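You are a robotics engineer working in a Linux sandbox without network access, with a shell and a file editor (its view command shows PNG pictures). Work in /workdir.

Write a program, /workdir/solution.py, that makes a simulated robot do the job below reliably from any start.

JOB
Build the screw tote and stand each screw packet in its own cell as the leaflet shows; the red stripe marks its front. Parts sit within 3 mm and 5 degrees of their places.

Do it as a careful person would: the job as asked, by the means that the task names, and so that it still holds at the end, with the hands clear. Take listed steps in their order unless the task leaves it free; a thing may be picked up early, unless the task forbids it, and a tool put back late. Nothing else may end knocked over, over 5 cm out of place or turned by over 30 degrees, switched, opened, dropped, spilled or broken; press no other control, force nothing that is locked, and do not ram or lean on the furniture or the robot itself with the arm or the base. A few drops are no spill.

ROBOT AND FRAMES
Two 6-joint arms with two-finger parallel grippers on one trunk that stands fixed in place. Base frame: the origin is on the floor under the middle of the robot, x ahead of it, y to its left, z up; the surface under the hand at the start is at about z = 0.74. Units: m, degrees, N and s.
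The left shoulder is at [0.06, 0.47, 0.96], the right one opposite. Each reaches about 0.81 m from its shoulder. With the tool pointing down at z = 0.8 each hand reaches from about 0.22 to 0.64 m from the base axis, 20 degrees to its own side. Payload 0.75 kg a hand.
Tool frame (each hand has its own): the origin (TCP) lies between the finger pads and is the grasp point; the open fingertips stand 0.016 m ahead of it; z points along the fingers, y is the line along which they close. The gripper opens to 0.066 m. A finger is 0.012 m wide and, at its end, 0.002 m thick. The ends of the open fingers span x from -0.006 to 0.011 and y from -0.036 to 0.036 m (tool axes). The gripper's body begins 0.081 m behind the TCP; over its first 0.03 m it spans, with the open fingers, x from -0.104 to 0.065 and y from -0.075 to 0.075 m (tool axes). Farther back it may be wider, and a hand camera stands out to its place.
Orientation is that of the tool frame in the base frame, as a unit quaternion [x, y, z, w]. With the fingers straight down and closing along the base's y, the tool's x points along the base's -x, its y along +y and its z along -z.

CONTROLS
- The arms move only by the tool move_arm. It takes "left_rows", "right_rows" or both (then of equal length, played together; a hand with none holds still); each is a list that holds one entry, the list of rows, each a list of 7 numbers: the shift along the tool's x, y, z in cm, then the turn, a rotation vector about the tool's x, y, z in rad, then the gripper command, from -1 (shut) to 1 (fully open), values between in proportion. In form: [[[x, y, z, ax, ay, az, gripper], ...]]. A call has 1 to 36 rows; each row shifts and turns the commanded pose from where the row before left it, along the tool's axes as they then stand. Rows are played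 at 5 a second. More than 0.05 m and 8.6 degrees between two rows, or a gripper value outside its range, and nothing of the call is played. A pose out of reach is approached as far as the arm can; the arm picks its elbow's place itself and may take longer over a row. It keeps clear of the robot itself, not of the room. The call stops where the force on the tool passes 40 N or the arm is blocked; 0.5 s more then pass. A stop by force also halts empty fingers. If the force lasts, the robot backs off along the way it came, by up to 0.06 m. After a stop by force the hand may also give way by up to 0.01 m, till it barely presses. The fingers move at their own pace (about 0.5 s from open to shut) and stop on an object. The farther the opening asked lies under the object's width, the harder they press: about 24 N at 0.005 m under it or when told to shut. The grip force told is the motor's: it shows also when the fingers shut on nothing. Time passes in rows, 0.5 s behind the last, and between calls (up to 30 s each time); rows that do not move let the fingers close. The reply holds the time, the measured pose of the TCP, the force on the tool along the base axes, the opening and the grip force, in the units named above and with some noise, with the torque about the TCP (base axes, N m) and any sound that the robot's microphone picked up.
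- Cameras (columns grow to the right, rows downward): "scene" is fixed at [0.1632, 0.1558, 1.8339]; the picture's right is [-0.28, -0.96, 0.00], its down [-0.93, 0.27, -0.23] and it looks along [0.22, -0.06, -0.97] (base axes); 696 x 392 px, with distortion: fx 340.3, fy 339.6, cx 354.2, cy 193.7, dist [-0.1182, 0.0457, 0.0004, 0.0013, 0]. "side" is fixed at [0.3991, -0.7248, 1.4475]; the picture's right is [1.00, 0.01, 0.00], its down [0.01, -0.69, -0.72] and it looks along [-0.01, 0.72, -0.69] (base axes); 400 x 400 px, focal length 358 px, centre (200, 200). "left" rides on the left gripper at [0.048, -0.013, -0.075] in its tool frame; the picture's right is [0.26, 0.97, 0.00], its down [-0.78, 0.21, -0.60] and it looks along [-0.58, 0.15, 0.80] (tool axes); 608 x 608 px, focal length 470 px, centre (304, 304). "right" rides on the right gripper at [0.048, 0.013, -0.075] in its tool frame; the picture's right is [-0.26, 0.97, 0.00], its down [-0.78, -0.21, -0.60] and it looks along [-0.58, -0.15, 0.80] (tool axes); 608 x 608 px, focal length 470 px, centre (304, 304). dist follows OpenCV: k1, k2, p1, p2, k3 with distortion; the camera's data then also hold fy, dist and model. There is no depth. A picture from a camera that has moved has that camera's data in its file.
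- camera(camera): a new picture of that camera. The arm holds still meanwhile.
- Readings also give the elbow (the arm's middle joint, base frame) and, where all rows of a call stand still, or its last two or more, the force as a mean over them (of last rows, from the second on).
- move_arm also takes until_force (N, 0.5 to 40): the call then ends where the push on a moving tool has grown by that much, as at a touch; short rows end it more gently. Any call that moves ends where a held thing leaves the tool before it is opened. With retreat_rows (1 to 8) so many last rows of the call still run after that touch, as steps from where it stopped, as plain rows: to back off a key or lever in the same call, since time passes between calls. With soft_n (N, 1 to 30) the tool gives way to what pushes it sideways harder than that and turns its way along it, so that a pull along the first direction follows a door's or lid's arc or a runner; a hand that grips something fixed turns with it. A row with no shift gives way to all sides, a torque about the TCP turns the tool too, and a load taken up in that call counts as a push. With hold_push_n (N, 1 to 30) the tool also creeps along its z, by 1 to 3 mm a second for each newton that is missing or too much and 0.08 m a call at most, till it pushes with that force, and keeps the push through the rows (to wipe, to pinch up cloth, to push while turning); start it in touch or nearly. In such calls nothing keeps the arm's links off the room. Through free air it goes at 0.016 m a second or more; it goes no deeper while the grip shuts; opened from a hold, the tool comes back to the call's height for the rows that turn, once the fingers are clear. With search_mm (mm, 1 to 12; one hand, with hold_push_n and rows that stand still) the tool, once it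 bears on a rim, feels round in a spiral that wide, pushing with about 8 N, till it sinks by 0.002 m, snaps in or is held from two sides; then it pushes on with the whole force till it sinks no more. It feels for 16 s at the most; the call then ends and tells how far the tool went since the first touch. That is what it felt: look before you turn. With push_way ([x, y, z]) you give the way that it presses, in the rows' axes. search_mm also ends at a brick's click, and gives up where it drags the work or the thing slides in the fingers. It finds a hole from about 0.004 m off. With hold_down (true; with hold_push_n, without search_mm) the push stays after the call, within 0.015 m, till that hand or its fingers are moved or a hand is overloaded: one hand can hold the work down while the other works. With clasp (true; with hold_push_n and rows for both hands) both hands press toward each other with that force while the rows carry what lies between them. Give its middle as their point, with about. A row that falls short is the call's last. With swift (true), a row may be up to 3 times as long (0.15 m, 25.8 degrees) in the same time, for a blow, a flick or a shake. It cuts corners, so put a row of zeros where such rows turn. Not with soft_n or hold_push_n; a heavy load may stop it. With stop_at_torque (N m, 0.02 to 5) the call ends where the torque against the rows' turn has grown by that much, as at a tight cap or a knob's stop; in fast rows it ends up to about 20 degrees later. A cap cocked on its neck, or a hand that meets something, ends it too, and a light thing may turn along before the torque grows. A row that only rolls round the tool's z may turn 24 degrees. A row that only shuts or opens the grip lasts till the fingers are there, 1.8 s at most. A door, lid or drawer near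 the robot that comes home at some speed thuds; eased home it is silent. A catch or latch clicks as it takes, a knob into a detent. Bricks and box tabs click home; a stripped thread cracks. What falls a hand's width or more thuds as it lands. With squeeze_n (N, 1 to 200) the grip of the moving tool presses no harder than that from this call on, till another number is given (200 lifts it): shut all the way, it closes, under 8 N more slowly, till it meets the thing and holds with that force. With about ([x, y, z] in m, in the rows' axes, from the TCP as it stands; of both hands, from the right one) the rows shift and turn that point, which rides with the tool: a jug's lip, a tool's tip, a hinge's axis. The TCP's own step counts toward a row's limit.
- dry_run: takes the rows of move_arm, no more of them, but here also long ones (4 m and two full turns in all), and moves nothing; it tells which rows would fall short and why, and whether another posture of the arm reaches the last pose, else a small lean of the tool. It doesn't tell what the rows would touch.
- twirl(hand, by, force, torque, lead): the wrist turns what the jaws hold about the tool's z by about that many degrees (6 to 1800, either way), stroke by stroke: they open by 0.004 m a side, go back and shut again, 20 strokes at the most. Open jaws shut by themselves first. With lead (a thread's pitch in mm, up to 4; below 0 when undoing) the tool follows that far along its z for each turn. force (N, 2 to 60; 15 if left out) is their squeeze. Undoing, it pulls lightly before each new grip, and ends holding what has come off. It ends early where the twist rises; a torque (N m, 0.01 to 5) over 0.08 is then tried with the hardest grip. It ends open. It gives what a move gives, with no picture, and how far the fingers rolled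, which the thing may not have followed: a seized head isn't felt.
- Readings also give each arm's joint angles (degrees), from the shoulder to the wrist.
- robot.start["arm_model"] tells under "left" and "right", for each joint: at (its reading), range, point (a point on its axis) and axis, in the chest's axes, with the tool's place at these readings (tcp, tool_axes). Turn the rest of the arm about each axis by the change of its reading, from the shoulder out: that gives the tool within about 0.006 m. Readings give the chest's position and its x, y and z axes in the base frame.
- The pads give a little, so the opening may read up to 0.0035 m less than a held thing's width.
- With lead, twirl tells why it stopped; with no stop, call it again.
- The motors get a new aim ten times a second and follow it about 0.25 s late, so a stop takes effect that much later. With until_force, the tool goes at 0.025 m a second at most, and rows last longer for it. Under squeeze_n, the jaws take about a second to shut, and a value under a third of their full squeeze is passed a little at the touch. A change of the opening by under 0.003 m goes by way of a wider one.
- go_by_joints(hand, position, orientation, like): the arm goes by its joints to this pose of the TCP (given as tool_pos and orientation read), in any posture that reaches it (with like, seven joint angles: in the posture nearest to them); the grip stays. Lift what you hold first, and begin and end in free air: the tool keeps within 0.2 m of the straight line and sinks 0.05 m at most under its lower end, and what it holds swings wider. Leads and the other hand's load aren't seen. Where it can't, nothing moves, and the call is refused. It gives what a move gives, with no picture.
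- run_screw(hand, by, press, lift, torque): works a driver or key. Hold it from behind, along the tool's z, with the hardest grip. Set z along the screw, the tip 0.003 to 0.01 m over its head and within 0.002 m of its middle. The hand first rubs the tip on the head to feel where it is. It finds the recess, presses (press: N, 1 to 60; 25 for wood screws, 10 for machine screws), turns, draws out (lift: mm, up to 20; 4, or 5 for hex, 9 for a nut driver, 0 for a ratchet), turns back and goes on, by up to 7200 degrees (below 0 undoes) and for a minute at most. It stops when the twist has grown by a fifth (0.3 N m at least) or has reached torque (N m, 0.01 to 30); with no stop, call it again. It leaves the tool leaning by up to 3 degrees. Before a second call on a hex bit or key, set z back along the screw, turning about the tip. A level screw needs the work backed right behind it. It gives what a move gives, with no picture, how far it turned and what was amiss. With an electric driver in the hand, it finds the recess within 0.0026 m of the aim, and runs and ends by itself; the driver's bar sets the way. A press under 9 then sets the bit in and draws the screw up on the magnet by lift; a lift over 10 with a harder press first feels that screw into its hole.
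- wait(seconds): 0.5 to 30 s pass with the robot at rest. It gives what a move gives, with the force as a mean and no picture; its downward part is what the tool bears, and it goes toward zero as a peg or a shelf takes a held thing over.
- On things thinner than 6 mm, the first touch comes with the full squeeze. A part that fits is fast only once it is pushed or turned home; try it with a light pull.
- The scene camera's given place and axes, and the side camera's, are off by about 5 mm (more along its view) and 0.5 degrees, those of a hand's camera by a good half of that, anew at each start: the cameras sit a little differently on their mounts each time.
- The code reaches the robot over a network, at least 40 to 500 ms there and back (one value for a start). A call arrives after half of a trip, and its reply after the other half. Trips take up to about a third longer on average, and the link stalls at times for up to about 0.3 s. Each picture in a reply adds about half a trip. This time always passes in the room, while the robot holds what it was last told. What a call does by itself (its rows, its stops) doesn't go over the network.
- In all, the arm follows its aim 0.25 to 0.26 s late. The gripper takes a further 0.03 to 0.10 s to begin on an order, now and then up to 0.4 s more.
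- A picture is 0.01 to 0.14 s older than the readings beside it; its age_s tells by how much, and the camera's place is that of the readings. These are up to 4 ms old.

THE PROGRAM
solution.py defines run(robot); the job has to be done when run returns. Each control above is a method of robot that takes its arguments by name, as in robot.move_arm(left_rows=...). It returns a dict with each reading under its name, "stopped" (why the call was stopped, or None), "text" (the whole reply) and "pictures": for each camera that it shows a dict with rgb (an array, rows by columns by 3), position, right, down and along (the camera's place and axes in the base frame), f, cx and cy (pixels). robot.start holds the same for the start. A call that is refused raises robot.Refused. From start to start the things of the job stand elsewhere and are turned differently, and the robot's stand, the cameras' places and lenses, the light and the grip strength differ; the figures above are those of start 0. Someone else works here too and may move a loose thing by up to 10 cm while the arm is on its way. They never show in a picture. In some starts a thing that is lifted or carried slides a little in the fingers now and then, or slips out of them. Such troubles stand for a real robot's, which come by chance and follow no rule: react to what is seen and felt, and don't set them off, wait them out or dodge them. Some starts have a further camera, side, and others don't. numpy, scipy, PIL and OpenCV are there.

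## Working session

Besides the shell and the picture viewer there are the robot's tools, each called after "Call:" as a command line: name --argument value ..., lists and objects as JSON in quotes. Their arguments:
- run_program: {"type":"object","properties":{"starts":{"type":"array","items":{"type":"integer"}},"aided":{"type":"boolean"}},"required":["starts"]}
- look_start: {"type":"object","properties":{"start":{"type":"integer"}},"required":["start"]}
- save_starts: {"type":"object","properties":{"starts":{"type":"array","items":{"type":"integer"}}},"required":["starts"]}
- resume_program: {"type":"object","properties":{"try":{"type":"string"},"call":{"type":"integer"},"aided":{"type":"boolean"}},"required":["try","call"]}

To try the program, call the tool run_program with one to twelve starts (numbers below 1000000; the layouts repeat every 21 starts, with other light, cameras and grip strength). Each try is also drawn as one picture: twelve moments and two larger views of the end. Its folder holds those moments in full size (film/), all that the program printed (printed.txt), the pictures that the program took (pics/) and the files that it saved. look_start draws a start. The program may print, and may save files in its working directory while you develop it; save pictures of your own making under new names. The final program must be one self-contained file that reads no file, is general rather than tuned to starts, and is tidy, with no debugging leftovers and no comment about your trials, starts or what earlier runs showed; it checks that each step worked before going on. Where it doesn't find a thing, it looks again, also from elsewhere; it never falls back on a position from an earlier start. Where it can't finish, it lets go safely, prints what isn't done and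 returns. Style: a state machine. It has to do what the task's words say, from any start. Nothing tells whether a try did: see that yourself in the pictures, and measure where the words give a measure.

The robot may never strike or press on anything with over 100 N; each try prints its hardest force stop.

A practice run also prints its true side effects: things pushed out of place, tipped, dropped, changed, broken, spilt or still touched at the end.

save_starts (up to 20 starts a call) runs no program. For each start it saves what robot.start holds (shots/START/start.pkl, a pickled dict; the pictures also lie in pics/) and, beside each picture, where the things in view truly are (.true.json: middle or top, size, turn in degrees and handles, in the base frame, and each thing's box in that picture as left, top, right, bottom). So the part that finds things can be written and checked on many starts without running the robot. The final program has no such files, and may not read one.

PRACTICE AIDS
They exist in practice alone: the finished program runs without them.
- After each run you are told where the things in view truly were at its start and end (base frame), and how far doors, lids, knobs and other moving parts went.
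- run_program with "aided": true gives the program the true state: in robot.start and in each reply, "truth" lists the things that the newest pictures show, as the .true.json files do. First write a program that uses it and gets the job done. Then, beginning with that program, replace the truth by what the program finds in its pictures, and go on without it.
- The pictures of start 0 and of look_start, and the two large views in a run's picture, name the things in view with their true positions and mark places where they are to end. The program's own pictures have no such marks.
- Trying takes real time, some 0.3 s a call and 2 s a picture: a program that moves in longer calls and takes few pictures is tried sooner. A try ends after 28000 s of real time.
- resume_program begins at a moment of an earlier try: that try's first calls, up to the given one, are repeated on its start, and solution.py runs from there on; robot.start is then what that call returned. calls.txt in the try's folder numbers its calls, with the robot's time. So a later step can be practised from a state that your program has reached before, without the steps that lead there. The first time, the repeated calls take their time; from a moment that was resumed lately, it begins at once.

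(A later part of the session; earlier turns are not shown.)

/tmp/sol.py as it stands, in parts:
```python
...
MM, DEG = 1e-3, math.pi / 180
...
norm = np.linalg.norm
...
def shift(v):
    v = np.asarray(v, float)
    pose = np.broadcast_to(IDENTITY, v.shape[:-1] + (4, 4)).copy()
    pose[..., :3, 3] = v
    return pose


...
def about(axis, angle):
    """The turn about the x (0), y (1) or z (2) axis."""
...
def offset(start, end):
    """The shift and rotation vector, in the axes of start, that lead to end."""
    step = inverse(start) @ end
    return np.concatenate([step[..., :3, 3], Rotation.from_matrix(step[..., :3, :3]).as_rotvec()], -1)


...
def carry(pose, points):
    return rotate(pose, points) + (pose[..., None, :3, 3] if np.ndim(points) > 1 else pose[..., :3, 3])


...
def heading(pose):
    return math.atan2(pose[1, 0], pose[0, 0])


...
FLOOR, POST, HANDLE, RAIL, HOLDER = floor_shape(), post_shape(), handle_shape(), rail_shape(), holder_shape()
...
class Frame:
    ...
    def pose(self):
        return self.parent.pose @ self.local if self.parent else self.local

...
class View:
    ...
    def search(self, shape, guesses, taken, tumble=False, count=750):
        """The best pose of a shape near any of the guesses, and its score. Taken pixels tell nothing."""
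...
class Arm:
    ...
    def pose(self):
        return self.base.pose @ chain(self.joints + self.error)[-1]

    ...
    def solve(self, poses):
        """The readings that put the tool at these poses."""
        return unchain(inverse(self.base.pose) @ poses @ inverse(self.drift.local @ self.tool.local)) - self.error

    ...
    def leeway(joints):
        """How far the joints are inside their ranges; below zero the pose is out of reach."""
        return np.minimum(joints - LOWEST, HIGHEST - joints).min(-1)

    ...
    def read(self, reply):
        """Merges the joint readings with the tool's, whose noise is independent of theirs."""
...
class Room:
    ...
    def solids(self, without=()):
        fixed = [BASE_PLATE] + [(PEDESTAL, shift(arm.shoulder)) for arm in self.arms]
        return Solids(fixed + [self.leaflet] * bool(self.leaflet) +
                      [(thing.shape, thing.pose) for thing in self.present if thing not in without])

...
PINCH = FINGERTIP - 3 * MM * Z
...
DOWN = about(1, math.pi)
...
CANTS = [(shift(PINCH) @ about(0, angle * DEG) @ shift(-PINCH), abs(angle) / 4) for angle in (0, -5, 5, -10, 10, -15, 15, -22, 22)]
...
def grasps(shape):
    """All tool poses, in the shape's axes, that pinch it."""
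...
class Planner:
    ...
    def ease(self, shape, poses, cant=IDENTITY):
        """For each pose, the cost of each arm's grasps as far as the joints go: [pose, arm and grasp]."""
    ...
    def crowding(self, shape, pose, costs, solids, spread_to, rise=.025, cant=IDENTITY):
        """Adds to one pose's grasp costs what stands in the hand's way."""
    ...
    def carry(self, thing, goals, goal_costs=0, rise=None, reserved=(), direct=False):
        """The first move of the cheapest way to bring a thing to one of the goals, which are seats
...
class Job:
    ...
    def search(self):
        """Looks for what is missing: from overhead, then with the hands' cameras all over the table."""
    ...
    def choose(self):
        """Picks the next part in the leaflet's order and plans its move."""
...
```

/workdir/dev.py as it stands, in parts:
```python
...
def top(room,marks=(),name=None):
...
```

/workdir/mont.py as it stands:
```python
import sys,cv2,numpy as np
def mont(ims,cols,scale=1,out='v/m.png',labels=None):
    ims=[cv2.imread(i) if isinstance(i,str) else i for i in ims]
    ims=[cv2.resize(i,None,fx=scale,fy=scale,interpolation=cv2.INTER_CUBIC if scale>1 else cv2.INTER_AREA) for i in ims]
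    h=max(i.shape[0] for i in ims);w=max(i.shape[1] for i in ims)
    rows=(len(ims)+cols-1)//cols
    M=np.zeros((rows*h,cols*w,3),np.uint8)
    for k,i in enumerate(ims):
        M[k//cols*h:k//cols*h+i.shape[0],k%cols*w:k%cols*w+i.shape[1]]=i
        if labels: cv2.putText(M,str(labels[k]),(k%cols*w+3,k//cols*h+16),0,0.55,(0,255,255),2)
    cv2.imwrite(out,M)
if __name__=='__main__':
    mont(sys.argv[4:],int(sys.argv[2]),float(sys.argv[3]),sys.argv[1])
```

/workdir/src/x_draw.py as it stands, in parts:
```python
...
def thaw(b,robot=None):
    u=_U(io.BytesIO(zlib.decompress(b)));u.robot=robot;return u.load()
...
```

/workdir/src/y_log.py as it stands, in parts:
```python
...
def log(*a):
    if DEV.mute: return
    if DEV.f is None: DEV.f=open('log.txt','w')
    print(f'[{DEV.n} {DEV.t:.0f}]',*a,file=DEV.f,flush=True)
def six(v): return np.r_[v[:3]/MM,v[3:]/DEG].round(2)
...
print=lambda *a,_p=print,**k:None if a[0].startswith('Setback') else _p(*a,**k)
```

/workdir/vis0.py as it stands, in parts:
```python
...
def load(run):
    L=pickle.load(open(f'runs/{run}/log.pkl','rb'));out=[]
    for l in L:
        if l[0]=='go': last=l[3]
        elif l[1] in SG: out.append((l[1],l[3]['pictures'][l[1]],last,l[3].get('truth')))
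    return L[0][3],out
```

```bash
cd /workdir; r=runs/026_start100022; ls $r | grep -E "^o0(89|90)" | tr '\n' ' '; ./lg 026_start100022 630 940 'PLAN|ERR.*packet|AUDIT.*packet|TROUBLE' | cut -c1-130
```

```text
o0893.jpg o0899.jpg o0902.jpg o0906.jpg [630 1102] PLAN red packet right from [280 -184 773.] to [311 99 758.] lean 30 30 at [0 -10 61.] w 0.052000000000000005 final True
[643 1134] ERR red packet True [1.73 -1.66 74.69 -0.37 -0.78 0.2 ] sd [0.23 0.3 0.24 0.2 0.22 0.28]
[649 1142] ERR red packet True [-0.58 0.72 55.35 -0.18 0.11 -0.45] sd [0.19 0.26 0.19 0.15 0.19 0.23]
[655 1152] ERR red packet True [-1.45 2.26 -1.32 0.16 0.11 -0.55] sd [0.23 0.27 0.16 0.18 0.23 0.22]
[661 1160] ERR red packet True [-1.95 0.75 -1.27 0.46 0.29 0.43] sd [0.24 0.28 0.15 0.19 0.25 0.21]
[667 1167] ERR red packet True [0.09 0.15 -1.38 0.12 -0.16 0.31] sd [0.23 0.26 0.15 0.17 0.23 0.21]
[670 1171] PLAN blue packet right from [501 -170 773.] to [500 40 740.] lean 30 30 at [0 0 52.] w 0.042 final False (np.float64(12
[688 1199] PLAN blue packet left from [499 39 773.] to [366 100 759.] lean 15 15 at [0 10 60.] w 0.052000000000000005 final True (
[701 1227] ERR blue packet True [-0.8 2.02 76.24 0.86 0.14 0.37] sd [0.36 0.33 0.27 0.24 0.32 0.3 ]
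[704 1231] ERR blue packet True [-1.62 -0.87 52.98 -0.13 0.47 0.01] sd [0.31 0.28 0.22 0.21 0.28 0.24]
[710 1241] ERR blue packet True [-1.2 1.73 -1.33 0.13 0.19 -0.25] sd [0.31 0.27 0.18 0.2 0.29 0.22]
[717 1249] ERR blue packet True [0.46 1.61 -1.29 0.17 0.08 -0.36] sd [0.31 0.27 0.18 0.21 0.3 0.23]
[722 1256] ERR blue packet True [0.45 0.22 -0.72 0.05 -0.19 -0.03] sd [0.3 0.27 0.18 0.21 0.29 0.22]
[725 1260] PLAN yellow packet right from [391 -235 773.] to [311 34 759.] lean 0 0 at [0 -10 60.] w 0.052000000000000005 final Tru
[740 1292] ERR yellow packet True [-1.16 -1.67 71.16 -0.33 -0.42 0.69] sd [0.46 0.13 0.22 0.12 0.43 0.17]
[746 1300] ERR yellow packet True [-0.21 -1.72 51.57 -0.3 -0.24 0.17] sd [0.4 0.14 0.21 0.12 0.37 0.15]
[752 1310] ERR yellow packet True [-0.75 1.54 -0.49 0.26 0.34 -0.01] sd [0.45 0.39 0.23 0.39 0.43 0.22]
[756 1315] ERR yellow packet True [0.11 0.24 -0.83 -0.03 0.06 -0.07] sd [0.5 0.47 0.24 0.5 0.47 0.24]
[759 1318] PLAN purple packet right from [616 -120 773.] to [360 -170 740.] lean 30 30 at [0 0 52.] w 0.042 final False (np.float6
[779 1360] PLAN purple packet right from [361 -169 773.] to [368 -33 759.] lean 0 0 at [0 -10 60.] w 0.052000000000000005 final Tr
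[794 1388] ERR purple packet True [0.78 1.08 82.34 0.12 -0.29 -0.58] sd [0.52 0.16 0.3 0.15 0.5 0.21]
[798 1394] ERR purple packet True [-0.11 0.05 51.75 -0.05 -0.05 0.14] sd [0.4 0.15 0.27 0.13 0.39 0.16]
[803 1402] ERR purple packet True [-0.38 -0.34 -0.93 -0.03 0.13 0.19] sd [0.46 0.29 0.23 0.24 0.43 0.19]
[806 1406] PLAN orange packet right from [621 -232 773.] to [500 10 740.] lean 30 30 at [0 0 52.] w 0.042 final False (np.float64(
[827 1438] PLAN orange packet left from [500 9 773.] to [367 33 759.] lean 15 15 at [0 0 52.] w 0.052000000000000005 final True (n
[840 1471] ERR orange packet True [0.71 -0.4 79.29 0.06 0.1 -0.72] sd [0.6 0.51 0.27 0.47 0.57 0.18]
[845 1478] ERR orange packet True [-1.46 2.31 52.55 0.26 0.26 -0.12] sd [0.5 0.43 0.26 0.39 0.48 0.16]
[851 1488] ERR orange packet True [-2.72 1.64 -0.62 0.24 -0.02 0.51] sd [0.46 0.42 0.24 0.37 0.45 0.18]
[855 1493] ERR orange packet True [-0.56 1.12 -0.11 0.18 0.09 0.21] sd [0.44 0.41 0.22 0.36 0.44 0.16]
[861 1500] ERR orange packet True [-1.11 0.88 -0.71 -0.12 -0.1 0.07] sd [0.44 0.41 0.22 0.36 0.43 0.15]
[865 1505] ERR orange packet True [-1.3 -0.09 -0.89 -0.08 0.18 0.06] sd [0.43 0.4 0.22 0.36 0.43 0.15]
[868 1509] PLAN green packet right from [560 -342 773.] to [311 -34 758.] lean 0 0 at [0 -10 60.] w 0.052000000000000005 final Tru
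[883 1541] ERR green packet True [0.88 -1.06 78.45 -0.64 0.25 -0.14] sd [0.23 0.17 0.27 0.13 0.25 0.22]
[887 1547] ERR green packet True [-2.33 0.08 51.76 -0.17 -0.07 -0.17] sd [0.21 0.14 0.22 0.12 0.23 0.18]
[893 1557] ERR green packet True [-0.92 0.4 -0.6 0.17 0.14 -0.31] sd [0.21 0.21 0.21 0.18 0.23 0.2 ]
[906 1578] AUDIT red packet True 1.16 [-3.1 -1.5 -0 0.2 0 0.5] [(27, 0.78), (3, 0.0), (44, 0.59)]
[906 1578] AUDIT green packet True 0.13 [-0.3 0.1 -0.1 0.2 -0.2 -0.3] [(19, 0.95), (16, 1.0), (23, 0.96)]
[906 1578] AUDIT blue packet True 1.58 [-4.7 1.2 -0.1 0.2 0.2 1.2] [(32, 0.88), (45, 0.76), (39, 0.36)]
[906 1578] AUDIT purple packet True 0.36 [1 -0.5 -0 0.4 -0.1 -0.4] [(39, 0.92), (51, 0.96), (40, 0.95)]
[906 1578] AUDIT orange packet True 0.74 [-1.9 0.3 -0.1 0.3 -0.5 0.3] [(22, 1.0), (58, 0.93), (42, 0.98)]
[906 1578] AUDIT yellow packet True 0.53 [-1.4 0.3 -0.1 -0 -0.3 -0.2] [(26, 1.0), (0, 0.0), (26, 1.0)]
[906 1578] PLAN orange packet left from [367 34 791.] to [367 31 759.] lean 0 0 at [0 10 60.] w 0.052000000000000005 final True (n
[925 1611] ERR orange packet True [0.12 0.39 -0.47 0.05 -0.2 -0.28] sd [0.86 0.73 0.29 0.8 0.79 0.54]
[937 1631] AUDIT red packet True 0.62 [-1.1 -1.5 -0.1 0.1 0 0.4] [(23, 1.0), (17, 0.59), (25, 1.0)]
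[937 1631] AUDIT green packet True 0.10 [-0.1 -0.2 0 0.1 -0.2 -0.4] [(35, 1.0), (2, 0.0), (38, 0.74)]
[937 1631] AUDIT blue packet True 1.67 [-4.8 1.2 -0.2 0.4 -0.2 1 ] [(24, 0.88), (48, 0.96), (40, 0.97)]
[937 1631] AUDIT purple packet True 0.55 [1.5 -0.9 -0 0.1 -0.3 -0.9] [(22, 0.82), (46, 0.98), (40, 0.93)]
[937 1631] AUDIT orange packet True 0.11 [0.3 0.2 -0.1 0 -0.1 -0.2] [(22, 0.73), (58, 0.91), (42, 1.0)]
[937 1631] AUDIT yellow packet True 0.48 [-1.3 0.2 -0 -0 -0.2 -0.2] [(36, 1.0), (0, 0.0), (26, 1.0)]
```

```bash
cd /workdir; cat src/e_arm.py; sed -n '/^class Thing/,$p' src/c_belief.py; cat tr.py build.py
```

```text
# ---------------------------------------------------------------------------------------------
# The arms
# ---------------------------------------------------------------------------------------------

UPPER_ARM, FOREARM, HAND = np.array([.05955, 0, .3]), .3, .1997
JOINT_AXES = (2, 1, 1, 0, 1, 0)
LINKS = (IDENTITY, shift(UPPER_ARM) @ about(1, -math.pi / 2), shift(FOREARM * X), IDENTITY, IDENTITY,
         shift(HAND * X) @ about(1, math.pi / 2))
LOWEST, HIGHEST = np.array([[-165, -60, 30, -166, 12, -166], [165, 65, 160, 166, 119, 166]]) * DEG
OPEN = .066
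FINGERTIP = np.array([2.9, 0, 16]) * MM
CAMERA_MOUNTS = {'left': motion(np.array([.04828, -.01274, -.07438, -.5445, -.4188, 1.2634])),
                 'right': motion(np.array([.04837, .01282, -.07484, -.4492, -.5831, 1.7600]))}
# A finger's sections in mm: z, its inner and outer face, and its two rims.
FINGER = np.array([[16, 0, 1.5, -2.1, 7.9], [-30, 5, 22, -20, 17], [-41, 6.2, 25, -24, 22], [-50, 7, 26, -28, 30],
                   [-61, 7.5, 26, -30, 30], [-72, 7.5, 26, -21, 20]])
# Balls that hold the rest of the hand: x, y, z and radius in mm.
HAND_BALLS = np.array([*[(x, y, -85, 14) for x in (-9, 9) for y in range(-68, 69, 17)],
                       (52, -12, -86, 23), (52, 12, -86, 23), (30, 0, -105, 25), (-88, -11, -117, 22),
                       (-88, 11, -117, 22), (-52, 0, -122, 28), (0, 0, -125, 42), (0, 0, -160, 44), (0, 0, -200, 48)]) * MM


def chain(joints):
    """The frames of the six joints and of the tool, from the shoulder."""
    frames = [np.broadcast_to(IDENTITY, joints.shape[:-1] + (4, 4))]
    for i, (axis, link) in enumerate(zip(JOINT_AXES, LINKS)):
        frames.append(frames[-1] @ about(axis, joints[..., i]) @ link)
    return frames


def unchain(pose):
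    """The joint angles for a tool pose; the arm is stretched toward one that is out of reach."""
    wrist = pose[..., :3, 3] - HAND * pose[..., :3, 2]
    span, upper = np.clip(norm(wrist, axis=-1), .05, .603), norm(UPPER_ARM)
    waist, rise = np.arctan2(wrist[..., 1], wrist[..., 0]), np.arcsin(unit(wrist)[..., 2])
    shoulder = math.atan2(UPPER_ARM[2], UPPER_ARM[0]) - rise
    shoulder -= np.arccos((upper ** 2 + span ** 2 - FOREARM ** 2) / (2 * upper * span))
    pitch = np.arccos((FOREARM ** 2 + span ** 2 - upper ** 2) / (2 * FOREARM * span)) - rise
    rest = about(1, -pitch) @ about(2, -waist) @ pose @ about(1, -math.pi / 2)
    return np.stack([waist, shoulder, pitch + math.pi / 2 - shoulder, np.arctan2(rest[..., 1, 0], -rest[..., 2, 0]),
                     np.arccos(np.clip(rest[..., 0, 0], -1, 1)), np.arctan2(rest[..., 0, 1], rest[..., 0, 2])], -1)


def twists(frames):
    """The motion that each joint gives to everything beyond it."""
    axes = np.array([frame[:3, axis] for frame, axis in zip(frames, JOINT_AXES)])
    return np.c_[np.cross([frame[:3, 3] for frame in frames[:6]], axes), axes].T


def burden(joints):
    """The torque of the arm's own weight at each joint."""
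    frames = chain(joints)
    torque, moves = np.zeros(6), twists(frames)
    for link, point, mass in ((2, (-.075, 0, .04), .8), (3, (-.115, 0, 0), .73), (6, (-.02, 0, -.1), .7)):
        lift = moves[2] + np.cross(moves[3:].T, carry(frames[link], np.array(point)))[:, 2]
        torque[:link] -= 9.81 * mass * lift[:link]
    return torque


def finger_section(z, side, width):
    inner, outer, left, right = (np.interp(-z, -FINGER[:, 0], column) for column in FINGER.T[1:])
    return (grid((left, right), (inner, outer), [z]) * MM + width / 2 * Y) * [1, side, 1]


@functools.lru_cache(maxsize=256)
def hand_balls(width):
    balls = []
    for side, z in itertools.product((-1, 1), (15.3, 13, 10, 6, 1, -5, -12, -20, -29, -38, -47, -57, -66)):
        corners = finger_section(z, side, width)
        low, high = corners.min(0), corners.max(0)
        radius = (high[1] - low[1]) / 2
        balls += [(x, low[1] + radius, low[2], radius) for x in np.linspace(low[0] + radius, high[0] - radius, 3)]
    return np.vstack([balls, HAND_BALLS])


class Stopped(Trouble):
    """The robot ended a move early."""


class Arm:
    """An arm whose true pose differs from its readings, and whose joints stick within a dead band."""
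    DRIFT = spread(.35, .08)

    def __init__(self, robot, belief, side):
        self.robot, self.belief, self.side = robot, belief, side
        self.outward = 1 if side == 'left' else -1
        self.signs = np.array([-self.outward, 1, 1, -self.outward, 1, -self.outward])
        self.shoulder = np.array([.06, .47 * self.outward, .96])
        self.base = Frame(belief, None, shift(self.shoulder), spread((6, 6, 4), .35))
        self.zeros = belief.add(np.array([1.2, .7, .7, 3, 2.5, 3.5]) * DEG)
        self.sag = belief.add(np.array([.01, .05, .12, .3, .3, 1.5]) * DEG)
        self.drift = Frame(belief, self, IDENTITY, self.DRIFT)
        self.tool = Frame(belief, self.drift, IDENTITY, self.DRIFT)
        self.camera = Frame(belief, self.tool, CAMERA_MOUNTS[side], spread(3.3, .3))
        self.other = self.held = self.joints = self.command = None
        self.claims = []    # joint angles that the other arm has to leave room for
        self.grip = OPEN
        self.bias = np.zeros((2, 6))    # learnt: where each joint stops, going down and going up
        self.read(robot.start)

    @property
    def error(self):
        return self.belief.mean[self.zeros] + self.belief.mean[self.sag] * self.torque

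    @property
    def pose(self):
        return self.base.pose @ chain(self.joints + self.error)[-1]

    def jacobian(self):
        out, moves = self.base.jacobian(), adjoint(self.base.pose) @ twists(chain(self.joints + self.error))
        out[:, self.zeros], out[:, self.sag] = moves, moves * self.torque
        return out

    def tool_at(self, joints):
        return self.base.pose @ chain(joints + self.error)[-1] @ self.drift.local @ self.tool.local

    def solve(self, poses):
        """The readings that put the tool at these poses."""
        return unchain(inverse(self.base.pose) @ poses @ inverse(self.drift.local @ self.tool.local)) - self.error

    @staticmethod
    def leeway(joints):
        """How far the joints are inside their ranges; below zero the pose is out of reach."""
        return np.minimum(joints - LOWEST, HIGHEST - joints).min(-1)

    def balls(self, joints, width, told=False):
        """The middles and radii of balls that hold the hand and the arm, truly or as the readings tell."""
        frames, base = (chain(joints), shift(self.shoulder)) if told else (chain(joints + self.error), self.base.pose)
        steps, hand = np.linspace(0, 1, 7)[:-1, None], hand_balls(round(width, 4))
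        tool = base @ frames[6] @ self.drift.local @ self.tool.local
        middles = [carry(tool, hand[:, :3]), carry(base @ frames[3], (steps - 1) * FOREARM * X),
                   carry(base @ frames[2], (1 - steps) * [-UPPER_ARM[2], 0, UPPER_ARM[0]])[..., 3:, :]]
        return np.concatenate(middles, -2), np.r_[hand[:, 3], [.045] * 9]

    def note(self, joints, sigmas):
        moved = 0 if self.joints is None else norm(joints - self.joints)
        self.joints, self.torque = joints, burden(joints)
        self.belief.fade(self.drift.slot, math.exp(-moved / 1.5), self.DRIFT)
        self.belief.fade(self.tool.slot, 0, sigmas)

    def read(self, reply):
        """Merges the joint readings with the tool's, whose noise is independent of theirs."""
        self.angles = list(reply[f'{self.side}_joint angles'])
        joints = np.delete(self.angles, 2) * DEG * self.signs
        told = shift(reply[f'{self.side}_tool_pos'])
        told[:3, :3] = Rotation.from_quat(reply[f'{self.side}_orientation']).as_matrix()
        frames, sigmas = chain(joints), spread(.3, .115)
        tool = shift(self.shoulder) @ frames[-1]
        slopes = np.vstack([adjoint(inverse(frames[-1])) @ twists(frames) / sigmas[:, None], np.eye(6) / (.06 * DEG)])
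        self.note(joints + np.linalg.lstsq(slopes, np.r_[offset(tool, told) / sigmas, np.zeros(6)], None)[0],
                  spread(.27, .06))
        self.width = reply[f'{self.side}_width']

    def photograph(self):
        """A picture; its camera data tell the joints more finely than the readings do."""
        picture = self.robot.camera(camera=self.side)['pictures'][self.side]
        joints = unchain(shift(-self.shoulder) @ camera_pose(picture) @ inverse(CAMERA_MOUNTS[self.side]))
        if np.abs(joints - self.joints).max() < 10 * DEG:
            self.note(joints, spread(.05, .015))
        return picture

    def band(self, joints):
        """How far each joint ends from its command, after going down and after going up."""
        load = burden(joints)[1]
        middle = np.array([0, -.1 + .235 * load, .25, 0, .1, 0]) * DEG
        half = np.array([.15, .42 + .118 * load, .45, .25, .25, .15]) * DEG
        return middle + np.array([half, -half]) + self.bias

    def neutral(self, joints):
        return joints - self.band(joints).mean(0)

    def sync(self):
        """Gives the arm a known command that leaves it where it is; rows only add to the last one."""
        joints = self.neutral(self.joints)
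        pose = shift(self.shoulder) @ chain(joints)[-1]
        self.command = self.joints
        with contextlib.suppress(self.robot.Refused):
            self.read(self.robot.go_by_joints(hand=self.side, position=pose[:3, 3].tolist(), like=self.angles,
                                              orientation=Rotation.from_matrix(pose[:3, :3]).as_quat().tolist()))
            self.command = joints

    def send(self, commands):
        """Plays joint commands as rows of the tool."""
        if self.command is None:
            self.sync()
        points, self.lesson = [self.command], None
        for goal in commands:
            step = offset(chain(points[-1])[-1], chain(goal)[-1])
            points.extend(np.linspace(points[-1], goal, 2 + int(max(norm(step[:3]) / .046, norm(step[3:]) / .142)))[1:])
        poses = chain(np.array(points))[-1]
        rows = np.c_[offset(poses[:-1], poses[1:]) * [100, 100, 100, 1, 1, 1],
                     np.full(len(poses) - 1, np.clip(2 * self.grip / OPEN - 1, -1, 1))].tolist()
        for first in range(0, len(rows), 36):
            self.command = None
            reply = self.robot.move_arm(**{f'{self.side}_rows': [rows[first:first + 36]]})
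            self.read(reply)
            self.other.read(reply)
            if reply['stopped'] or 'out of reach' in reply['text']:
                raise Stopped(f'the {self.side} arm stopped: {reply["stopped"] or "out of reach"}')
        self.command = points[-1]

    def commands(self, path):
        """The commands that lead the joints along a path, across their dead bands."""
        out, at, way = [], self.joints, np.zeros(6)
        for joints in path:
            moving = np.abs(joints - at) > .012 * DEG
            way, at = np.where(moving, np.sign(joints - at), way), np.where(moving, joints, at)
            down, up = self.band(joints)
            out.append(joints - (down * (1 - way) + up * (1 + way)) / 2)
        return out, way

    def follow(self, path, free=True):
        """Moves along a path and ends in the middle of the dead band, where the arm does not creep."""
        commands, way = self.commands(path)
        self.send(commands + [commands[-1], self.neutral(path[-1])])
        self.bias += .4 * free * np.clip(self.joints - path[-1], -.6 * DEG, .6 * DEG) * [way < 0, way > 0]
        self.bias = np.clip(self.bias, -.7 * DEG, .7 * DEG)

    def line(self, pose, step, start):
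        """The joints along a straight line to a tool pose."""
        whole = offset(start, pose)
        count = 1 + int((norm(whole[:3]) + .1 * norm(whole[3:])) / step)
        path = self.solve(start @ motion(np.linspace(0, 1, count + 1)[1:, None] * whole))
        if self.leeway(path).min() < -7 * DEG or np.abs(np.diff(path, axis=0)).max(initial=0) > 45 * DEG:
            raise Trouble(f'the {self.side} arm cannot follow a line there')
        return path

    def glide(self, *poses, step=.012, free=True):
        starts = [self.tool.pose, *poses]
        self.follow(np.concatenate([self.line(end, step, start) for start, end in zip(starts, poses)]), free)

    def settle(self, pose, within=.8 * MM):
        for patience in (1, 1, 1.3, 2, 3):
            if norm(offset(self.tool.pose, pose)[:3] * [1, 1, .7]) > within * patience:
                self.glide(pose)

    def set_grip(self, width):
        if width != self.grip:
            self.grip = width
            self.send([self.neutral(self.joints)] * 2)


def camera_pose(picture):
    pose = shift(picture['position'])
    pose[:3, :3] = Rotation.from_matrix(np.array([picture[k] for k in ('right', 'down', 'along')]).T).as_matrix()
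    return pose
class Thing(Frame):
    def __init__(self, belief, shape):
        super().__init__(belief, None, IDENTITY, spread(1, 1))
        self.shape, self.name = shape, shape.name
        self.found = False      # its place is known at least roughly
        self.checked = False    # a hand's camera has seen it there
        self.astray = False     # it has gone missing, and may have fallen over
        self.seat = None        # its place on the tote, once it sits there
        self.facing = np.zeros(len(shape.facings))      # votes for each way round

    @property
    def middle(self):
        return carry(self.pose, self.shape.middle)

    @property
    def facing_known(self):
        return len(self.facing) == 1 or self.facing[0] - self.facing[1:].max() >= 1


class Solids:
    """The boxes of some shapes at some poses."""

    def __init__(self, placed):
        placed = list(placed)
        poses = np.concatenate([pose @ shift(shape.boxes[:, 0]) for shape, pose in placed] + [np.zeros((0, 4, 4))])
        self.half = np.concatenate([shape.boxes[:, 1] for shape, _ in placed] + [np.zeros((0, 3))])
        self.middle, self.inward = poses[:, :3, 3], inverse(poses)
        self.extent = dot(np.abs(poses[:, :3, :3]), self.half[:, None])

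    @classmethod
    def of(cls, things):
        return cls((thing.shape, thing.pose) for thing in things)

    def near(self, points, margin):
        return ((self.middle - self.extent < points.max(0) + margin) &
                (self.middle + self.extent > points.min(0) - margin)).all(1)

    def distance(self, points, limit=.08):
        """From each point to the nearest box, up to a limit; below zero inside one."""
        flat = points.reshape(-1, 3)
        near = self.near(flat, limit)
        beyond = np.abs(carry(self.inward[near], flat)) - self.half[near, None]
        outside = np.maximum(beyond, 0)
        distance = np.sqrt(dot(outside, outside)) + np.minimum(beyond.max(-1), 0)
        return distance.min(0, initial=limit).reshape(points.shape[:-1])

    def hide(self, eye, points):
        """Which of the points lie behind a box as seen from the eye."""
        near = self.near(np.vstack([points, eye]), 0)
        start, half = carry(self.inward[near], eye)[:, None], self.half[near, None] - .3 * MM
        way = carry(self.inward[near], points) - start + 1e-12
        first, second = (-half - start) / way, (half - start) / way
        enter, leave = np.minimum(first, second).max(-1), np.maximum(first, second).min(-1)
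        return (np.maximum(enter, 0) < np.minimum(leave, 1)).any(0)
from dev import *
def trace(d,names):
    o=[]
    last={}
    for f in sorted(glob.glob(d+'/v*.snap')):
        n=int(os.path.basename(f)[1:5])
        if n<480: continue
        room,_,pic=thaw(open(f,'rb').read());T=pic['truth']
        fl=[t for t in T if t['name']=='tote floor']
        if not fl: continue
        F=shift(fl[0]['centre'])@about(2,heading(room.floor.pose) if abs(heading(room.floor.pose)/DEG-fl[0]['yaw'])<.6 else fl[0]['yaw']*DEG)
        for t in T:
            k=t['name'][:3]
            if k in names and t['centre'][2]>.785:
                p=carry(inverse(F),np.array(t['centre']))/MM;held=any(a.held and a.held.name[:3]==k for a in room.arms)
                if abs(p[0])<80 and abs(p[1])<45 and (k not in last or np.abs(last[k][0]-p).max()>1.1 or last[k][1]!=held):
                    o.append(f"{k}@{n}{'H'*held} {p[0]:.1f},{p[1]:.1f},{p[2]-42:.0f} t{t['tilt']}");last[k]=(p,held)
    print(d[14:],' | '.join(o))
for d in sorted(glob.glob(f'runs/{sys.argv[1]}*')): trace(d,sys.argv[2:])
"""build.py final | build.py [-r snapfile] [-x extra.py] [-s 'stop expr of (j,n)']"""
import sys,glob,base64
a=sys.argv[1:];s='\n\n'.join(open(f).read() for f in sorted(glob.glob('src/[a-w]_*.py')))
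if a!=['final']:
    s+='\n\n'+open('src/x_draw.py').read()+open('src/y_log.py').read();o=dict(zip(a[::2],a[1::2]))
    if '-x' in o: s+=open(o['-x']).read()
    if '-s' in o: s+=f"DEV.stop=lambda j,n:{o['-s']}\n"
    if '-r' in o: s+=f"DEV.resume={base64.b64encode(open(o['-r'],'rb').read())!r}\n"
compile(s,'solution.py','exec');open('solution.py','w').write(s)
```

```bash
cd /workdir; cat src/x_draw.py; grep -h "PLAN" runs/025*/log.txt runs/026_start1000[12]*/log.txt | grep -E "wall|divider|handle" | sed -E 's/ +/ /g; s/\[ /[/g; s/\. / /g' | awk '{c++; if($0~/False/||$0~/ 78[01].\] to/) print} END{print c}' | cut -c1-140; cat > t.py <<'E'
from dev import *
job=thaw(open(sorted(glob.glob('runs/026_start100021/s022*choose.snap'))[0],'rb').read())
room=job.room;P=job.planner
th=[t for t in room.small if t.shape is POST and not t.seat][0]
print(th.middle,heading(th.pose)/DEG,room.leaflet[1][:3,3],room.table)
sol=room.solids([th])
for c,_ in CANTS:
    e,=P.ease(POST,th.pose[None],c);k=P.crowding(POST,th.pose,e,sol,opening,cant=c);print(np.isfinite(e).sum(),e.min(),np.isfinite(k).sum(),k.min())
top(room,[th.middle],'v/a.png')
E
python3 t.py
```

```text
import pickle,io,zlib
def draw(view,things,scale=1,focus=None):
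    im=np.clip(view.image[...,::-1].clip(0)**.8*255,0,255).astype(np.uint8)
    im=cv2.resize(im,None,fx=scale,fy=scale,interpolation=cv2.INTER_CUBIC)
    cs,_=cv2.findContours(cv2.resize(view.covered,None,fx=scale,fy=scale,interpolation=0),cv2.RETR_LIST,cv2.CHAIN_APPROX_SIMPLE);cv2.drawContours(im,cs,-1,(255,128,0),1)
    so=Solids.of(things)
    for t in (focus or things):
        ch=view.visible(t.shape,t.pose,so)
        if not len(ch): continue
        p,n,_,_=view.outline(t.shape,t.pose,ch);u=view.project(p);d,f=view.trace(u,n,2)[:2]
        for a,b,c in zip(u,d,f): cv2.circle(im,tuple((((a+.5)*scale-.5)*16).astype(int)),14,(0,255,0) if c and abs(b)<.9 else (255,0,255),-1,cv2.LINE_AA,4)
    return im
class _P(pickle.Pickler):
    def persistent_id(s,o):
        if isinstance(o,(Shape,type)):
            for k,v in globals().items():
                if v is o and k!='Rotation': return k
            for k,v in PACKETS.items():
                if v is o: return 'P'+':'+k
        if o is s.robot: return 'robot'
class _U(pickle.Unpickler):
    def persistent_load(s,k): return s.robot if k=='robot' else PACKETS[k[2:]] if k[:2]=='P:' else globals()[k]
def freeze(o,robot):
    f=io.BytesIO();p=_P(f);p.robot=robot;p.dump(o);return zlib.compress(f.getvalue(),1)
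def thaw(b,robot=None):
    u=_U(io.BytesIO(zlib.decompress(b)));u.robot=robot;return u.load()
Arm.claims=[];Arm.lesson=None
Job.sites=None;Job.floor_near=Job.unverified=False
Seat.mended=0
[449 805] PLAN short wall left from [476 359 770.] to [490 -10 740.] lean 30 30 at [0 0 31.] w 0.006 final False (np.float64(7.3), np.int64(
[468 817] PLAN short wall right from [349 76 780.] to [350 -138 758.] lean 15 15 at [-15 0 31.] w 0.006 final True (np.float64(1.6), np.int6
[459 815] PLAN short wall right from [349 75 780.] to [350 -139 758.] lean 15 15 at [-15 0 31.] w 0.006 final True (np.float64(1.6), np.int6
[469 910] PLAN short wall left from [518 312 770.] to [490 -20 740.] lean 30 30 at [-15 0 31.] w 0.006 final False (np.float64(6.8), np.int6
[457 909] PLAN short wall left from [512 282 770.] to [510 -40 740.] lean 30 30 at [-30 0 31.] w 0.006 final False (np.float64(8.3), np.int6
152
[0.67 0.02 0.78] -175.0421421806506 [0.74 0.07 0.74] [[ 0.27 -0.61]
 [ 1.    0.69]]
0 inf 0 inf
0 inf 0 inf
0 inf 0 inf
0 inf 0 inf
0 inf 0 inf
0 inf 0 inf
0 inf 0 inf
0 inf 0 inf
0 inf 0 inf
```

```bash
cd /workdir; cat > t.py <<'E'
from dev import *
job=thaw(open(sorted(glob.glob('runs/026_start100021/s022*choose.snap'))[0],'rb').read())
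room=job.room;P=job.planner
th=[t for t in room.small if t.shape is POST and not t.seat][0]
h=grasps(POST);print(len(h.poses),th.pose)
for a in room.arms:
    T=th.pose@h.poses;q=a.solve(T);lw=a.leeway(q);lean=np.degrees(np.arccos(-T[:,2,2]))
    print(a.side,a.error/DEG,six(offset(shift(a.shoulder),a.base.pose)) if 0 else '')
    for i in np.argsort(-lw+(lean>77))[:5]: print(round(lean[i]),h.widths[i],(lw[i]/DEG).round(1),(q[i]/DEG).round())
import json
r=[]
for f in glob.glob('shots/*/pics/*scene.true.json'):
    T=json.load(open(f));T=T if isinstance(T,list) else T.get('things',T)
    for t in T:
        c=np.array(t['centre']) if 'centre' in t else None
        if c is not None and any(k in t['name'] for k in('post','rail','packet')): r.append((round(min(norm(c[:2]-[.06,s*.47]) for s in(1,-1)),3),t['name'],f.split('/')[1]))
print(sorted(r)[-8:])
E
python3 t.py
```

```text
480 [[-1.    0.09  0.    0.67]
 [-0.09 -1.    0.    0.02]
 [ 0.    0.    1.    0.75]
 [ 0.    0.    0.    1.  ]]
left [ 0.4   0.13  0.06 -1.42  0.36 -0.5 ] 
75 0.008 -1.8 [ -36.   67.   55. -164.   17.  167.]
75 0.008 -2.3 [ -36.   67.   56. -164.   18.  -12.]
60 0.008 -4.0 [-36.  66.  47. -26.   8.  30.]
60 0.008 -4.6 [-43.  70.  40.  61.  25. 110.]
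60 0.008 -4.9 [ -36.   65.   48.  -30.    7. -146.]
right [ 0.12  0.16 -0.08 -0.28 -0.39  2.2 ] 
30 0.008 -7.6 [ 42.  71.  22. -15. 113. 145.]
30 0.022 -7.6 [ 32.  72.  22.  28.  73. -71.]
15 0.022 -7.6 [ 35.  70.  22.  13.  80. 116.]
15 0.022 -7.6 [ 35.  71.  22.  13.  80. -63.]
30 0.022 -7.6 [ 32.  72.  22.  28.  74. -70.]
[(np.float64(0.708), 'grooved corner post', '110'), (np.float64(0.708), 'grooved corner post', '5'), (np.float64(0.711), 'grooved corner post', '109'), (np.float64(0.711), 'grooved corner post', '4'), (np.float64(0.714), 'grooved corner post', '118'), (np.float64(0.714), 'grooved corner post', '13'), (np.float64(0.758), 'grooved corner post', '124'), (np.float64(0.758), 'grooved corner post', '19')]
```

```bash
cd /workdir; cat > t.py <<'E'
from dev import *
s=pickle.load(open('shots/19/start.pkl','rb'));m=s['arm_model']['left'];print([j['range'] for j in (m['joints'] if 'joints' in m else m)])
job=thaw(open(sorted(glob.glob('runs/026_start100021/s022*choose.snap'))[0],'rb').read())
room=job.room;P=job.planner
th=[t for t in room.small if t.shape is POST and not t.seat][0]
a=room.arms[0]
for lean in range(44,64,3):
  for yaw in (-36.5,-25):
    T=shift(carry(th.pose,np.array([0,0,.0523])))@about(2,yaw*DEG)@about(1,-lean*DEG)@DOWN@shift(-PINCH)
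    print(lean,yaw,(a.solve(T)/DEG).round(),end=' ')
  print()
import json
print(open('shots/19/pics/000_scene.true.json').read()[:500])
E
python3 t.py; cat ph.py; for s in 21 24 25 33 34 35 36 39 41 42 43 44 45 47 48 49 50 51 52 53 100006 $(seq 100013 100023); do echo -n "$((s%21)) "; done | tr ' ' '\n' | sort -n | uniq -c | awk '{printf "%s:%s ",$2,$1}'
```

```text
EXC TypeError("string indices must be integers, not 'str'") ["<module>:s=pickle.load(open('shots/19/start.pkl','rb'));m=s['arm_model']['left'"]
"""ph.py RUN: true packet offsets from their places before tidy and at the end (floor pose from all posts)"""
from dev import *
A=[]
for d in sorted(glob.glob(f'runs/{sys.argv[1]}*')):
    ts=[int(os.path.basename(f)[1:5]) for f in sorted(glob.glob(d+'/s*tidy.snap'))];out=[{},{}]
    if not ts or ts[0]<400: continue
    for f in sorted(glob.glob(d+'/v*.snap')):
        n=int(os.path.basename(f)[1:5])
        if n<ts[0]-60: continue
        room,_,pic=thaw(open(f,'rb').read());T=pic['truth'] or []
        ps=np.array([t['centre'] for t in T if 'post' in t['name']]);fl=[t for t in T if t['name']=='tote floor']
        if not fl: continue
        F=shift(fl[0]['centre'])@about(2,fl[0]['yaw']*DEG);p=carry(inverse(F),np.vstack([ps.reshape(-1,3),[fl[0]['centre']]]))[:,:2];q=np.sign(p.round(2))*[.107,.062]
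        a=np.sum((q-q.mean(0))[:,0]*(p-p.mean(0))[:,1]-(q-q.mean(0))[:,1]*(p-p.mean(0))[:,0])/(np.sum((q-q.mean(0))**2)+.004);F=F@about(2,a);p=carry(inverse(F),np.vstack([ps.reshape(-1,3),[fl[0]['centre']]]))[:,:2];F=F@shift(np.r_[(p-q).mean(0),0])
        for t in T:
            if 'packet' in t['name'] and abs(t['centre'][2]-.791)<.002:
                p=carry(inverse(F),np.array(t['centre']))[:2]/MM
                out[int(fl[0]['centre'][0]>.375)][t['name'][:3]]=p-[round(p[0]/66.5)*66.5,np.sign(p[1])*28]
    print(d[14:],' | '.join(f"{k} {out[0].get(k,np.full(2,np.nan)).round(1)}>{v.round(1)}" for k,v in sorted(out[1].items())))
    A+=[v-out[0][k] for k,v in out[1].items() if k in out[0]]
print(np.mean(A,0),np.std(A,0))
0:3 1:1 2:1 3:2 4:2 5:1 6:1 7:1 8:1 9:1 10:1 11:2 12:2 13:2 14:2 15:2 16:1 17:1 18:2 19:1 20:2 
```

```bash
cd /workdir; sed -i "s/^s=pickle.*/s=pickle.load(open('shots\/19\/start.pkl','rb'));import re;print(re.findall(r\"range': [^]]*\",str(s['arm_model']['left'])))/" t.py; python3 t.py
```

```text
["range': [[-175.0, 175.0"]
44 -36.5 [-37.  73.  22.   2.  40.   0.] 44 -25 [-40.  73.  22.  16.  42. -21.] 
47 -36.5 [-37.  74.  22.   2.  36.   0.] 47 -25 [-40.  74.  22.  18.  39. -23.] 
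50 -36.5 [-37.  70.  32.   2.  28.  -0.] 50 -25 [-40.  73.  26.  22.  33. -27.] 
53 -36.5 [-37.  68.  38.   2.  21.  -0.] 53 -25 [-40.  70.  34.  29.  26. -33.] 
56 -36.5 [-37.  67.  42.   2.  15.  -0.] 56 -25 [-41.  68.  39.  38.  21. -42.] 
59 -36.5 [-37.  66.  46.   3.   9.  -1.] 59 -25 [-41.  67.  43.  50.  17. -55.] 
62 -36.5 [-37.  65.  49.   5.   3.  -3.] 62 -25 [-41.  67.  46.  67.  15. -72.] 
{"time_s": 0.0, "things": [{"name": "tote floor", "centre": [0.534, 0.046, 0.749], "size": [0.25, 0.16, 0.018], "yaw": -91.0, "tilt": 0, "foot_top_z": [0.74, 0.758], "box": [320, 140, 406, 207]}, {"name": "grooved corner post", "centre": [0.383, 0.209, 0.778], "size": [0.022, 0.022, 0.077], "yaw": -48.0, "tilt": 0, "foot_top_z": [0.74, 0.817], "box": [292, 210, 301, 216]}, {"name": "grooved corner post", "centre": [0.669, 0.018, 0.778], "size": [0.022, 0.022, 0.077], "yaw": 5.0, "tilt": 0, "foot
```

```bash
cd /workdir; python3 -c "
import pickle;s=pickle.load(open('shots/19/start.pkl','rb'));print(s['arm_model']['left']['range'])"; grep -n "BASE_PLATE\|65" src/e_arm.py | head; python3 - <<'E'
import glob,pickle,numpy as np
m=[]
for f in glob.glob('/workdir/runs/*/moves.pkl'):
    M=pickle.load(open(f,'rb'))
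    if M: q=np.degrees([x[6] for x in M]);m.append(q[q[:,1].argmax()].round().tolist())
print(sorted(m,key=lambda q:-q[1])[:4])
E
```

```text
[[-175.0, 175.0], [-104.0, 70.0], [0.0, 0.0], [2.0, 178.0], [-175.0, 175.0], [-105.0, 126.0], [-175.0, 175.0]]
9:LOWEST, HIGHEST = np.array([[-165, -60, 30, -166, 12, -166], [165, 65, 160, 166, 119, 166]]) * DEG
[[-73.0, 65.0, 19.0, 16.0, 88.0, -77.0], [26.0, 64.0, 39.0, 21.0, 54.0, 133.0], [-83.0, 64.0, 38.0, 72.0, 82.0, 125.0], [-73.0, 64.0, 40.0, 32.0, 73.0, -77.0]]
```

```bash
cd /workdir; cat > t.py <<'E'
import glob,re
for d in sorted(glob.glob('runs/026_start1000[12]*')):
    o=[];last={};aud={}
    for l in open(d+'/log.txt'):
        l=re.sub(r' +',' ',l).replace('[ ','[')
        m=re.search(r'PLAN (\w+) packet (\w).* lean \d+ (\d+) at \[\S+ (\S+) (\S+)\].*final True',l)
        if m and not aud and int(l[1:].split()[0])>450:
            o=[x for x in o if x[0]!=m[1]]+[(m[1],m[2].upper()+m[3]+'z'+m[5][:2])]
        m=re.search(r'ERR (\w+) packet \w+ \[(\S+) (\S+)',l)
        if m and not aud: last[m[1]]=float(m[2]),float(m[3])
        m=re.search(r'AUDIT (\w+) packet \w+ \S+ \[(\S+) (\S+)',l)
        if m: aud.setdefault(m[1],(float(m[2]),float(m[3])))
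    print(d[-2:],' | '.join(f'{n[:3]} {p} {last[n][0]:.1f}>{aud[n][0]:.1f}' for n,p in o))
E
python3 t.py
```

```text
13 yel L45z60 -0.0>0.6 | pur R0z60 -0.0>2.4 | ora L15z52 -0.7>0.9 | gre R0z60 -1.1>-1.2 | blu L15z61 0.6>1.3 | red L15z60 0.5>2.7
14 blu L15z60 -0.2>-1.8 | ora L0z60 -0.4>-1.4 | gre R0z60 0.5>-1.0 | yel R0z60 -0.2>-0.9 | red R30z61 -0.5>-1.6 | pur R0z60 -0.7>-0.2
15 blu L15z60 1.2>-3.1 | pur R0z60 -0.5>0.9 | yel R15z52 -0.6>-0.2 | red R30z61 0.4>0.0 | ora R0z52 0.5>-0.4 | gre R15z61 -0.3>-0.4
16 pur R0z60 1.1>2.4 | ora R0z60 0.4>0.4 | blu L0z60 0.2>0.7 | gre R0z60 -0.0>-0.2 | red R15z61 0.6>-0.8 | yel R0z60 0.9>0.9
17 red R0z60 0.8>-0.6 | pur L15z61 -0.8>-1.4 | ora R0z60 -0.9>0.0 | blu R0z60 -0.1>0.3 | gre L15z60 0.4>2.6 | yel R0z52 0.3>0.9
18 pur R0z60 -0.2>2.4 | ora L15z52 0.4>0.4 | blu L15z60 -0.3>0.0 | gre R0z60 -0.9>-0.8 | red L15z60 -0.7>-0.5 | yel R0z60 -0.6>-0.8
19 yel R15z52 -0.4>-1.3 | ora L0z60 0.8>-0.9 | gre R0z60 -0.6>-2.3 | red R30z61 -0.5>-3.8 | blu L15z60 0.4>-2.0 | pur R0z60 -0.6>-0.4
20 gre R0z60 -1.5>-1.6 | yel R0z60 -0.5>0.3 | ora L0z60 0.5>-0.5 | red L15z60 0.6>1.6 | blu L0z60 0.2>0.7 | pur R0z60 -0.9>-0.9
21 
22 red R30z61 0.1>-3.1 | blu L15z60 0.5>-4.7 | yel R0z60 0.1>-1.4 | pur R0z60 -0.4>1.0 | ora L15z52 -1.3>-1.9 | gre R0z60 -0.9>-0.3
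23 pur R0z60 0.0>-0.4 | gre R0z60 -0.1>-0.2 | red R30z61 -0.3>-0.1 | blu L15z61 0.4>-0.8 | yel R0z60 -0.6>-1.2 | ora R0z52 0.8>-0.3
```

```bash
cd /workdir; cp -r src src_026; cat ed.py smoke.py t_dry.py; cat src/a_base.py | sed -n 1,40p; sed -n '/^class Frame/,/^class Thing/p' src/c_belief.py
```

```text
def sub(f,*pairs):
    p=[g for g in __import__('glob').glob(f'/workdir/src/{f}_*.py')][0];s=open(p).read()
    for a,b in zip(pairs[::2],pairs[1::2]):
        if isinstance(a,tuple):
            assert s.count(a[0])==1,(s.count(a[0]),a[0]);i=s.index(a[0]);j=s.index(a[1],i+1) if a[1] else len(s);s=s[:i]+b+s[j:]
        else:
            assert s.count(a)==1,(s.count(a),a);s=s.replace(a,b)
    open(p,'w').write(s)
"""runs solution.py against a stub robot for a few calls"""
import sys,os,pickle,types,copy
os.makedirs('/tmp/smoke',exist_ok=True);st=pickle.load(open('/workdir/shots/0/start.pkl','rb'));os.chdir('/tmp/smoke')
class R:
    start=st;n=0
    class Refused(Exception): pass
    def __getattr__(s,k):
        def f(**kw):
            R.n+=1
            if R.n>8: raise KeyboardInterrupt
            return dict(copy.deepcopy(st),stopped=None,text='')
        return f
S=types.ModuleType('solution');sys.modules['solution']=S;exec(compile(open('/workdir/solution.py').read(),'/workdir/solution.py','exec'),S.__dict__)
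try: S.run(R())
except KeyboardInterrupt: pass
print('smoke ok',R.n)
"""t_dry.py snapglob... : runs the job from a snapshot with ideal arms and no vision"""
from dev import *
import traceback
class F: quality=1.
L=[];N=collections.Counter()
def follow(s,path,free=True):
    path=np.array(path);N['rows']+=len(path)+4.5;N['calls']+=1
    if s.leeway(path).min()<-4*DEG: L.append(f'!range{s.leeway(path).min()/DEG:.0f}')
    if Planner.apart(s,path).min()<.02: L.append(f'!apart{Planner.apart(s,path).min()/MM:.0f}')
    s.joints=path[-1];s.torque=burden(s.joints);return ''
def set_grip(s,w): s.grip=w;s.width=w or N['w']
def confirm(s,v,t): t.checked=True;t.facing[0]=9;t.attach(t.parent);t.belief.fade(t.slot,0,spread(.05,.05));return True
def look(s,*arms): N['pics']+=len(arms);return [types.SimpleNamespace(frame=a.camera) for a in arms]
Arm.sync=lambda s:None;Arm.follow=follow;Arm.set_grip=set_grip;Room.confirm=confirm;Room.look=look;Room.track=Room.review=lambda *a:None;Room.follow=lambda *a:F
Room.audit=lambda *a:True
op=Hands.pick
def pick(s,t,m):
    N['w']=m.width;ln=lambda p:round(math.degrees(math.acos(np.clip(-(p@m.grasp)[2,2],-1,1))))
    L.append(f'{t.name[:3]}{m.arm.side[0].upper()}{ln(t.pose) or ""}{"/%d"%ln(m.target) if ln(m.target)!=ln(t.pose) else ""}{"" if m.final else "*"}');op(s,t,m)
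Hands.pick=pick
opu=Hands.push_tote
def push(s,w): L.append(f'push{(w[:2]*1000).round()}');opu(s,w)
Hands.push_tote=push
oa=Job.after_setback
def after(s):
    e=sys.exc_info()[1];L.append(f'\n  !!{e} {[f.name for f in traceback.extract_tb(e.__traceback__)][1:]}');N['sb']+=1;open(f'/tmp/fail{N["name"]}_{N["sb"]}.snap','wb').write(freeze(s,s.room.robot))
    return oa(s) if N['sb']<3 else None
Job.after_setback=after;S.print=lambda *a:None
def go(job,name):
    [b.reset(job.room.rack,s[1],spread(.1,.1)) for b,s in zip(job.room.boards,RACK_SLOTS) if b.parent is job.room.rack]
    job.room.stands=[Frame(job.room.belief,job.room.floor,IDENTITY,spread(1,1)) for _ in range(3)]
    for s in job.seats[13:]: s.local[:2,3]=np.sign(s.local[:2,3])*[CELL_X*MM,CELL_Y*MM]
    L.clear();N.clear();N['name']=name;t=time.process_time();job.run()
    print(name,' '.join(L),f"| open {sum(not s.thing for s in job.seats)} real~{(N['rows']*.13+N['calls']*.3+N['pics']*2.3)/60:.0f}min cpu{time.process_time()-t:.0f}",flush=True)
if __name__=='__main__':
    for f in sys.argv[1:]: go(thaw(open(f,'rb').read(),Fake(None)),f.split('/')[1][9:])
"""Builds the screw tote and stands each screw packet in the cell that the leaflet gives it.

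One Kalman filter holds the poses of all things together with the errors of both arms and all
cameras, and is fed by fitting the known edges of the parts to the pictures. Grasps, views and
paths are planned against that model. A state machine (class Job) runs the work.
"""
import collections
import contextlib
import functools
import itertools
import math

import cv2
import numpy as np
from scipy.spatial.transform import Rotation

MM, DEG = 1e-3, math.pi / 180
TABLE_Z = 0.74
X, Y, Z = np.eye(3)
IDENTITY = np.eye(4)
RANDOM = np.random.default_rng(0)
norm = np.linalg.norm


class Trouble(Exception):
    """A step did not work."""


class Missing(Trouble):
    """A thing is not where it was believed to be."""


# ---------------------------------------------------------------------------------------------
# Poses: 4 x 4 matrices, or arrays of them
# ---------------------------------------------------------------------------------------------

def unit(v):
    return v / (norm(v, axis=-1, keepdims=True) + 1e-12)


class Frame:
    """An uncertain pose within its parent frame, or within the room where it has none."""

    def __init__(self, belief, parent, anchor, sigmas):
        self.belief, self.parent, self.anchor = belief, parent, anchor
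        self.slot = belief.add(sigmas)

    @property
    def local(self):
        return self.anchor @ motion(self.belief.mean[self.slot])

    @property
    def pose(self):
        return self.parent.pose @ self.local if self.parent else self.local

    def inherited(self):
        return self.parent.jacobian() if self.parent else np.zeros((6, len(self.belief.mean)))

    def jacobian(self):
        """How the frame moves in the room with each variable of the belief."""
        out = self.inherited()
        out[:, self.slot] += adjoint(self.pose)
        return out

    def relative_jacobian(self, other):
        return adjoint(inverse(self.pose)) @ (self.jacobian() - (other.jacobian() if other else 0))

    def doubt(self, other=None):
        """The standard deviations of the pose against another frame."""
        jacobian = self.relative_jacobian(other)
        return np.sqrt(np.abs(np.diag(jacobian @ self.belief.cov @ jacobian.T)))

    def reset(self, parent, local, sigmas):
        self.parent, self.anchor = parent, local
        self.belief.fade(self.slot, 0, sigmas)

    def attach(self, parent):
        """From now on the frame moves with this parent."""
        pose, change, belief = self.pose, self.relative_jacobian(parent), self.belief
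        belief.cov[self.slot] = change @ belief.cov
        belief.cov[:, self.slot] = belief.cov @ change.T
        belief.mean[self.slot] = 0
        self.parent, self.anchor = parent, inverse(parent.pose) @ pose if parent else pose

    def loosen(self, sigmas, pivot=None):
        """Allows for a move of unknown direction, in the frame's own axes or those of a pivot."""
        root = np.diag(sigmas) if pivot is None else adjoint(inverse(self.pose) @ pivot) * sigmas
        self.belief.cov[self.slot, self.slot] += root @ root.T

    def relabel(self, step):
        """Moves the frame by a known step in its own axes."""
        self.attach(self.parent)
        change, cov = adjoint(inverse(step)), self.belief.cov
        cov[self.slot] = change @ cov[self.slot]
        cov[:, self.slot] = cov[:, self.slot] @ change.T
        self.anchor = self.anchor @ step

    def pin(self, other, pose, sigmas, pivot=None):
        """Takes in that the frame is at this pose, which is tied to the other frame."""
        change = np.eye(6) if pivot is None else adjoint(inverse(pivot) @ self.pose)
        self.belief.measure(change @ self.relative_jacobian(other), change @ offset(self.pose, pose), sigmas)


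class Thing(Frame):
```

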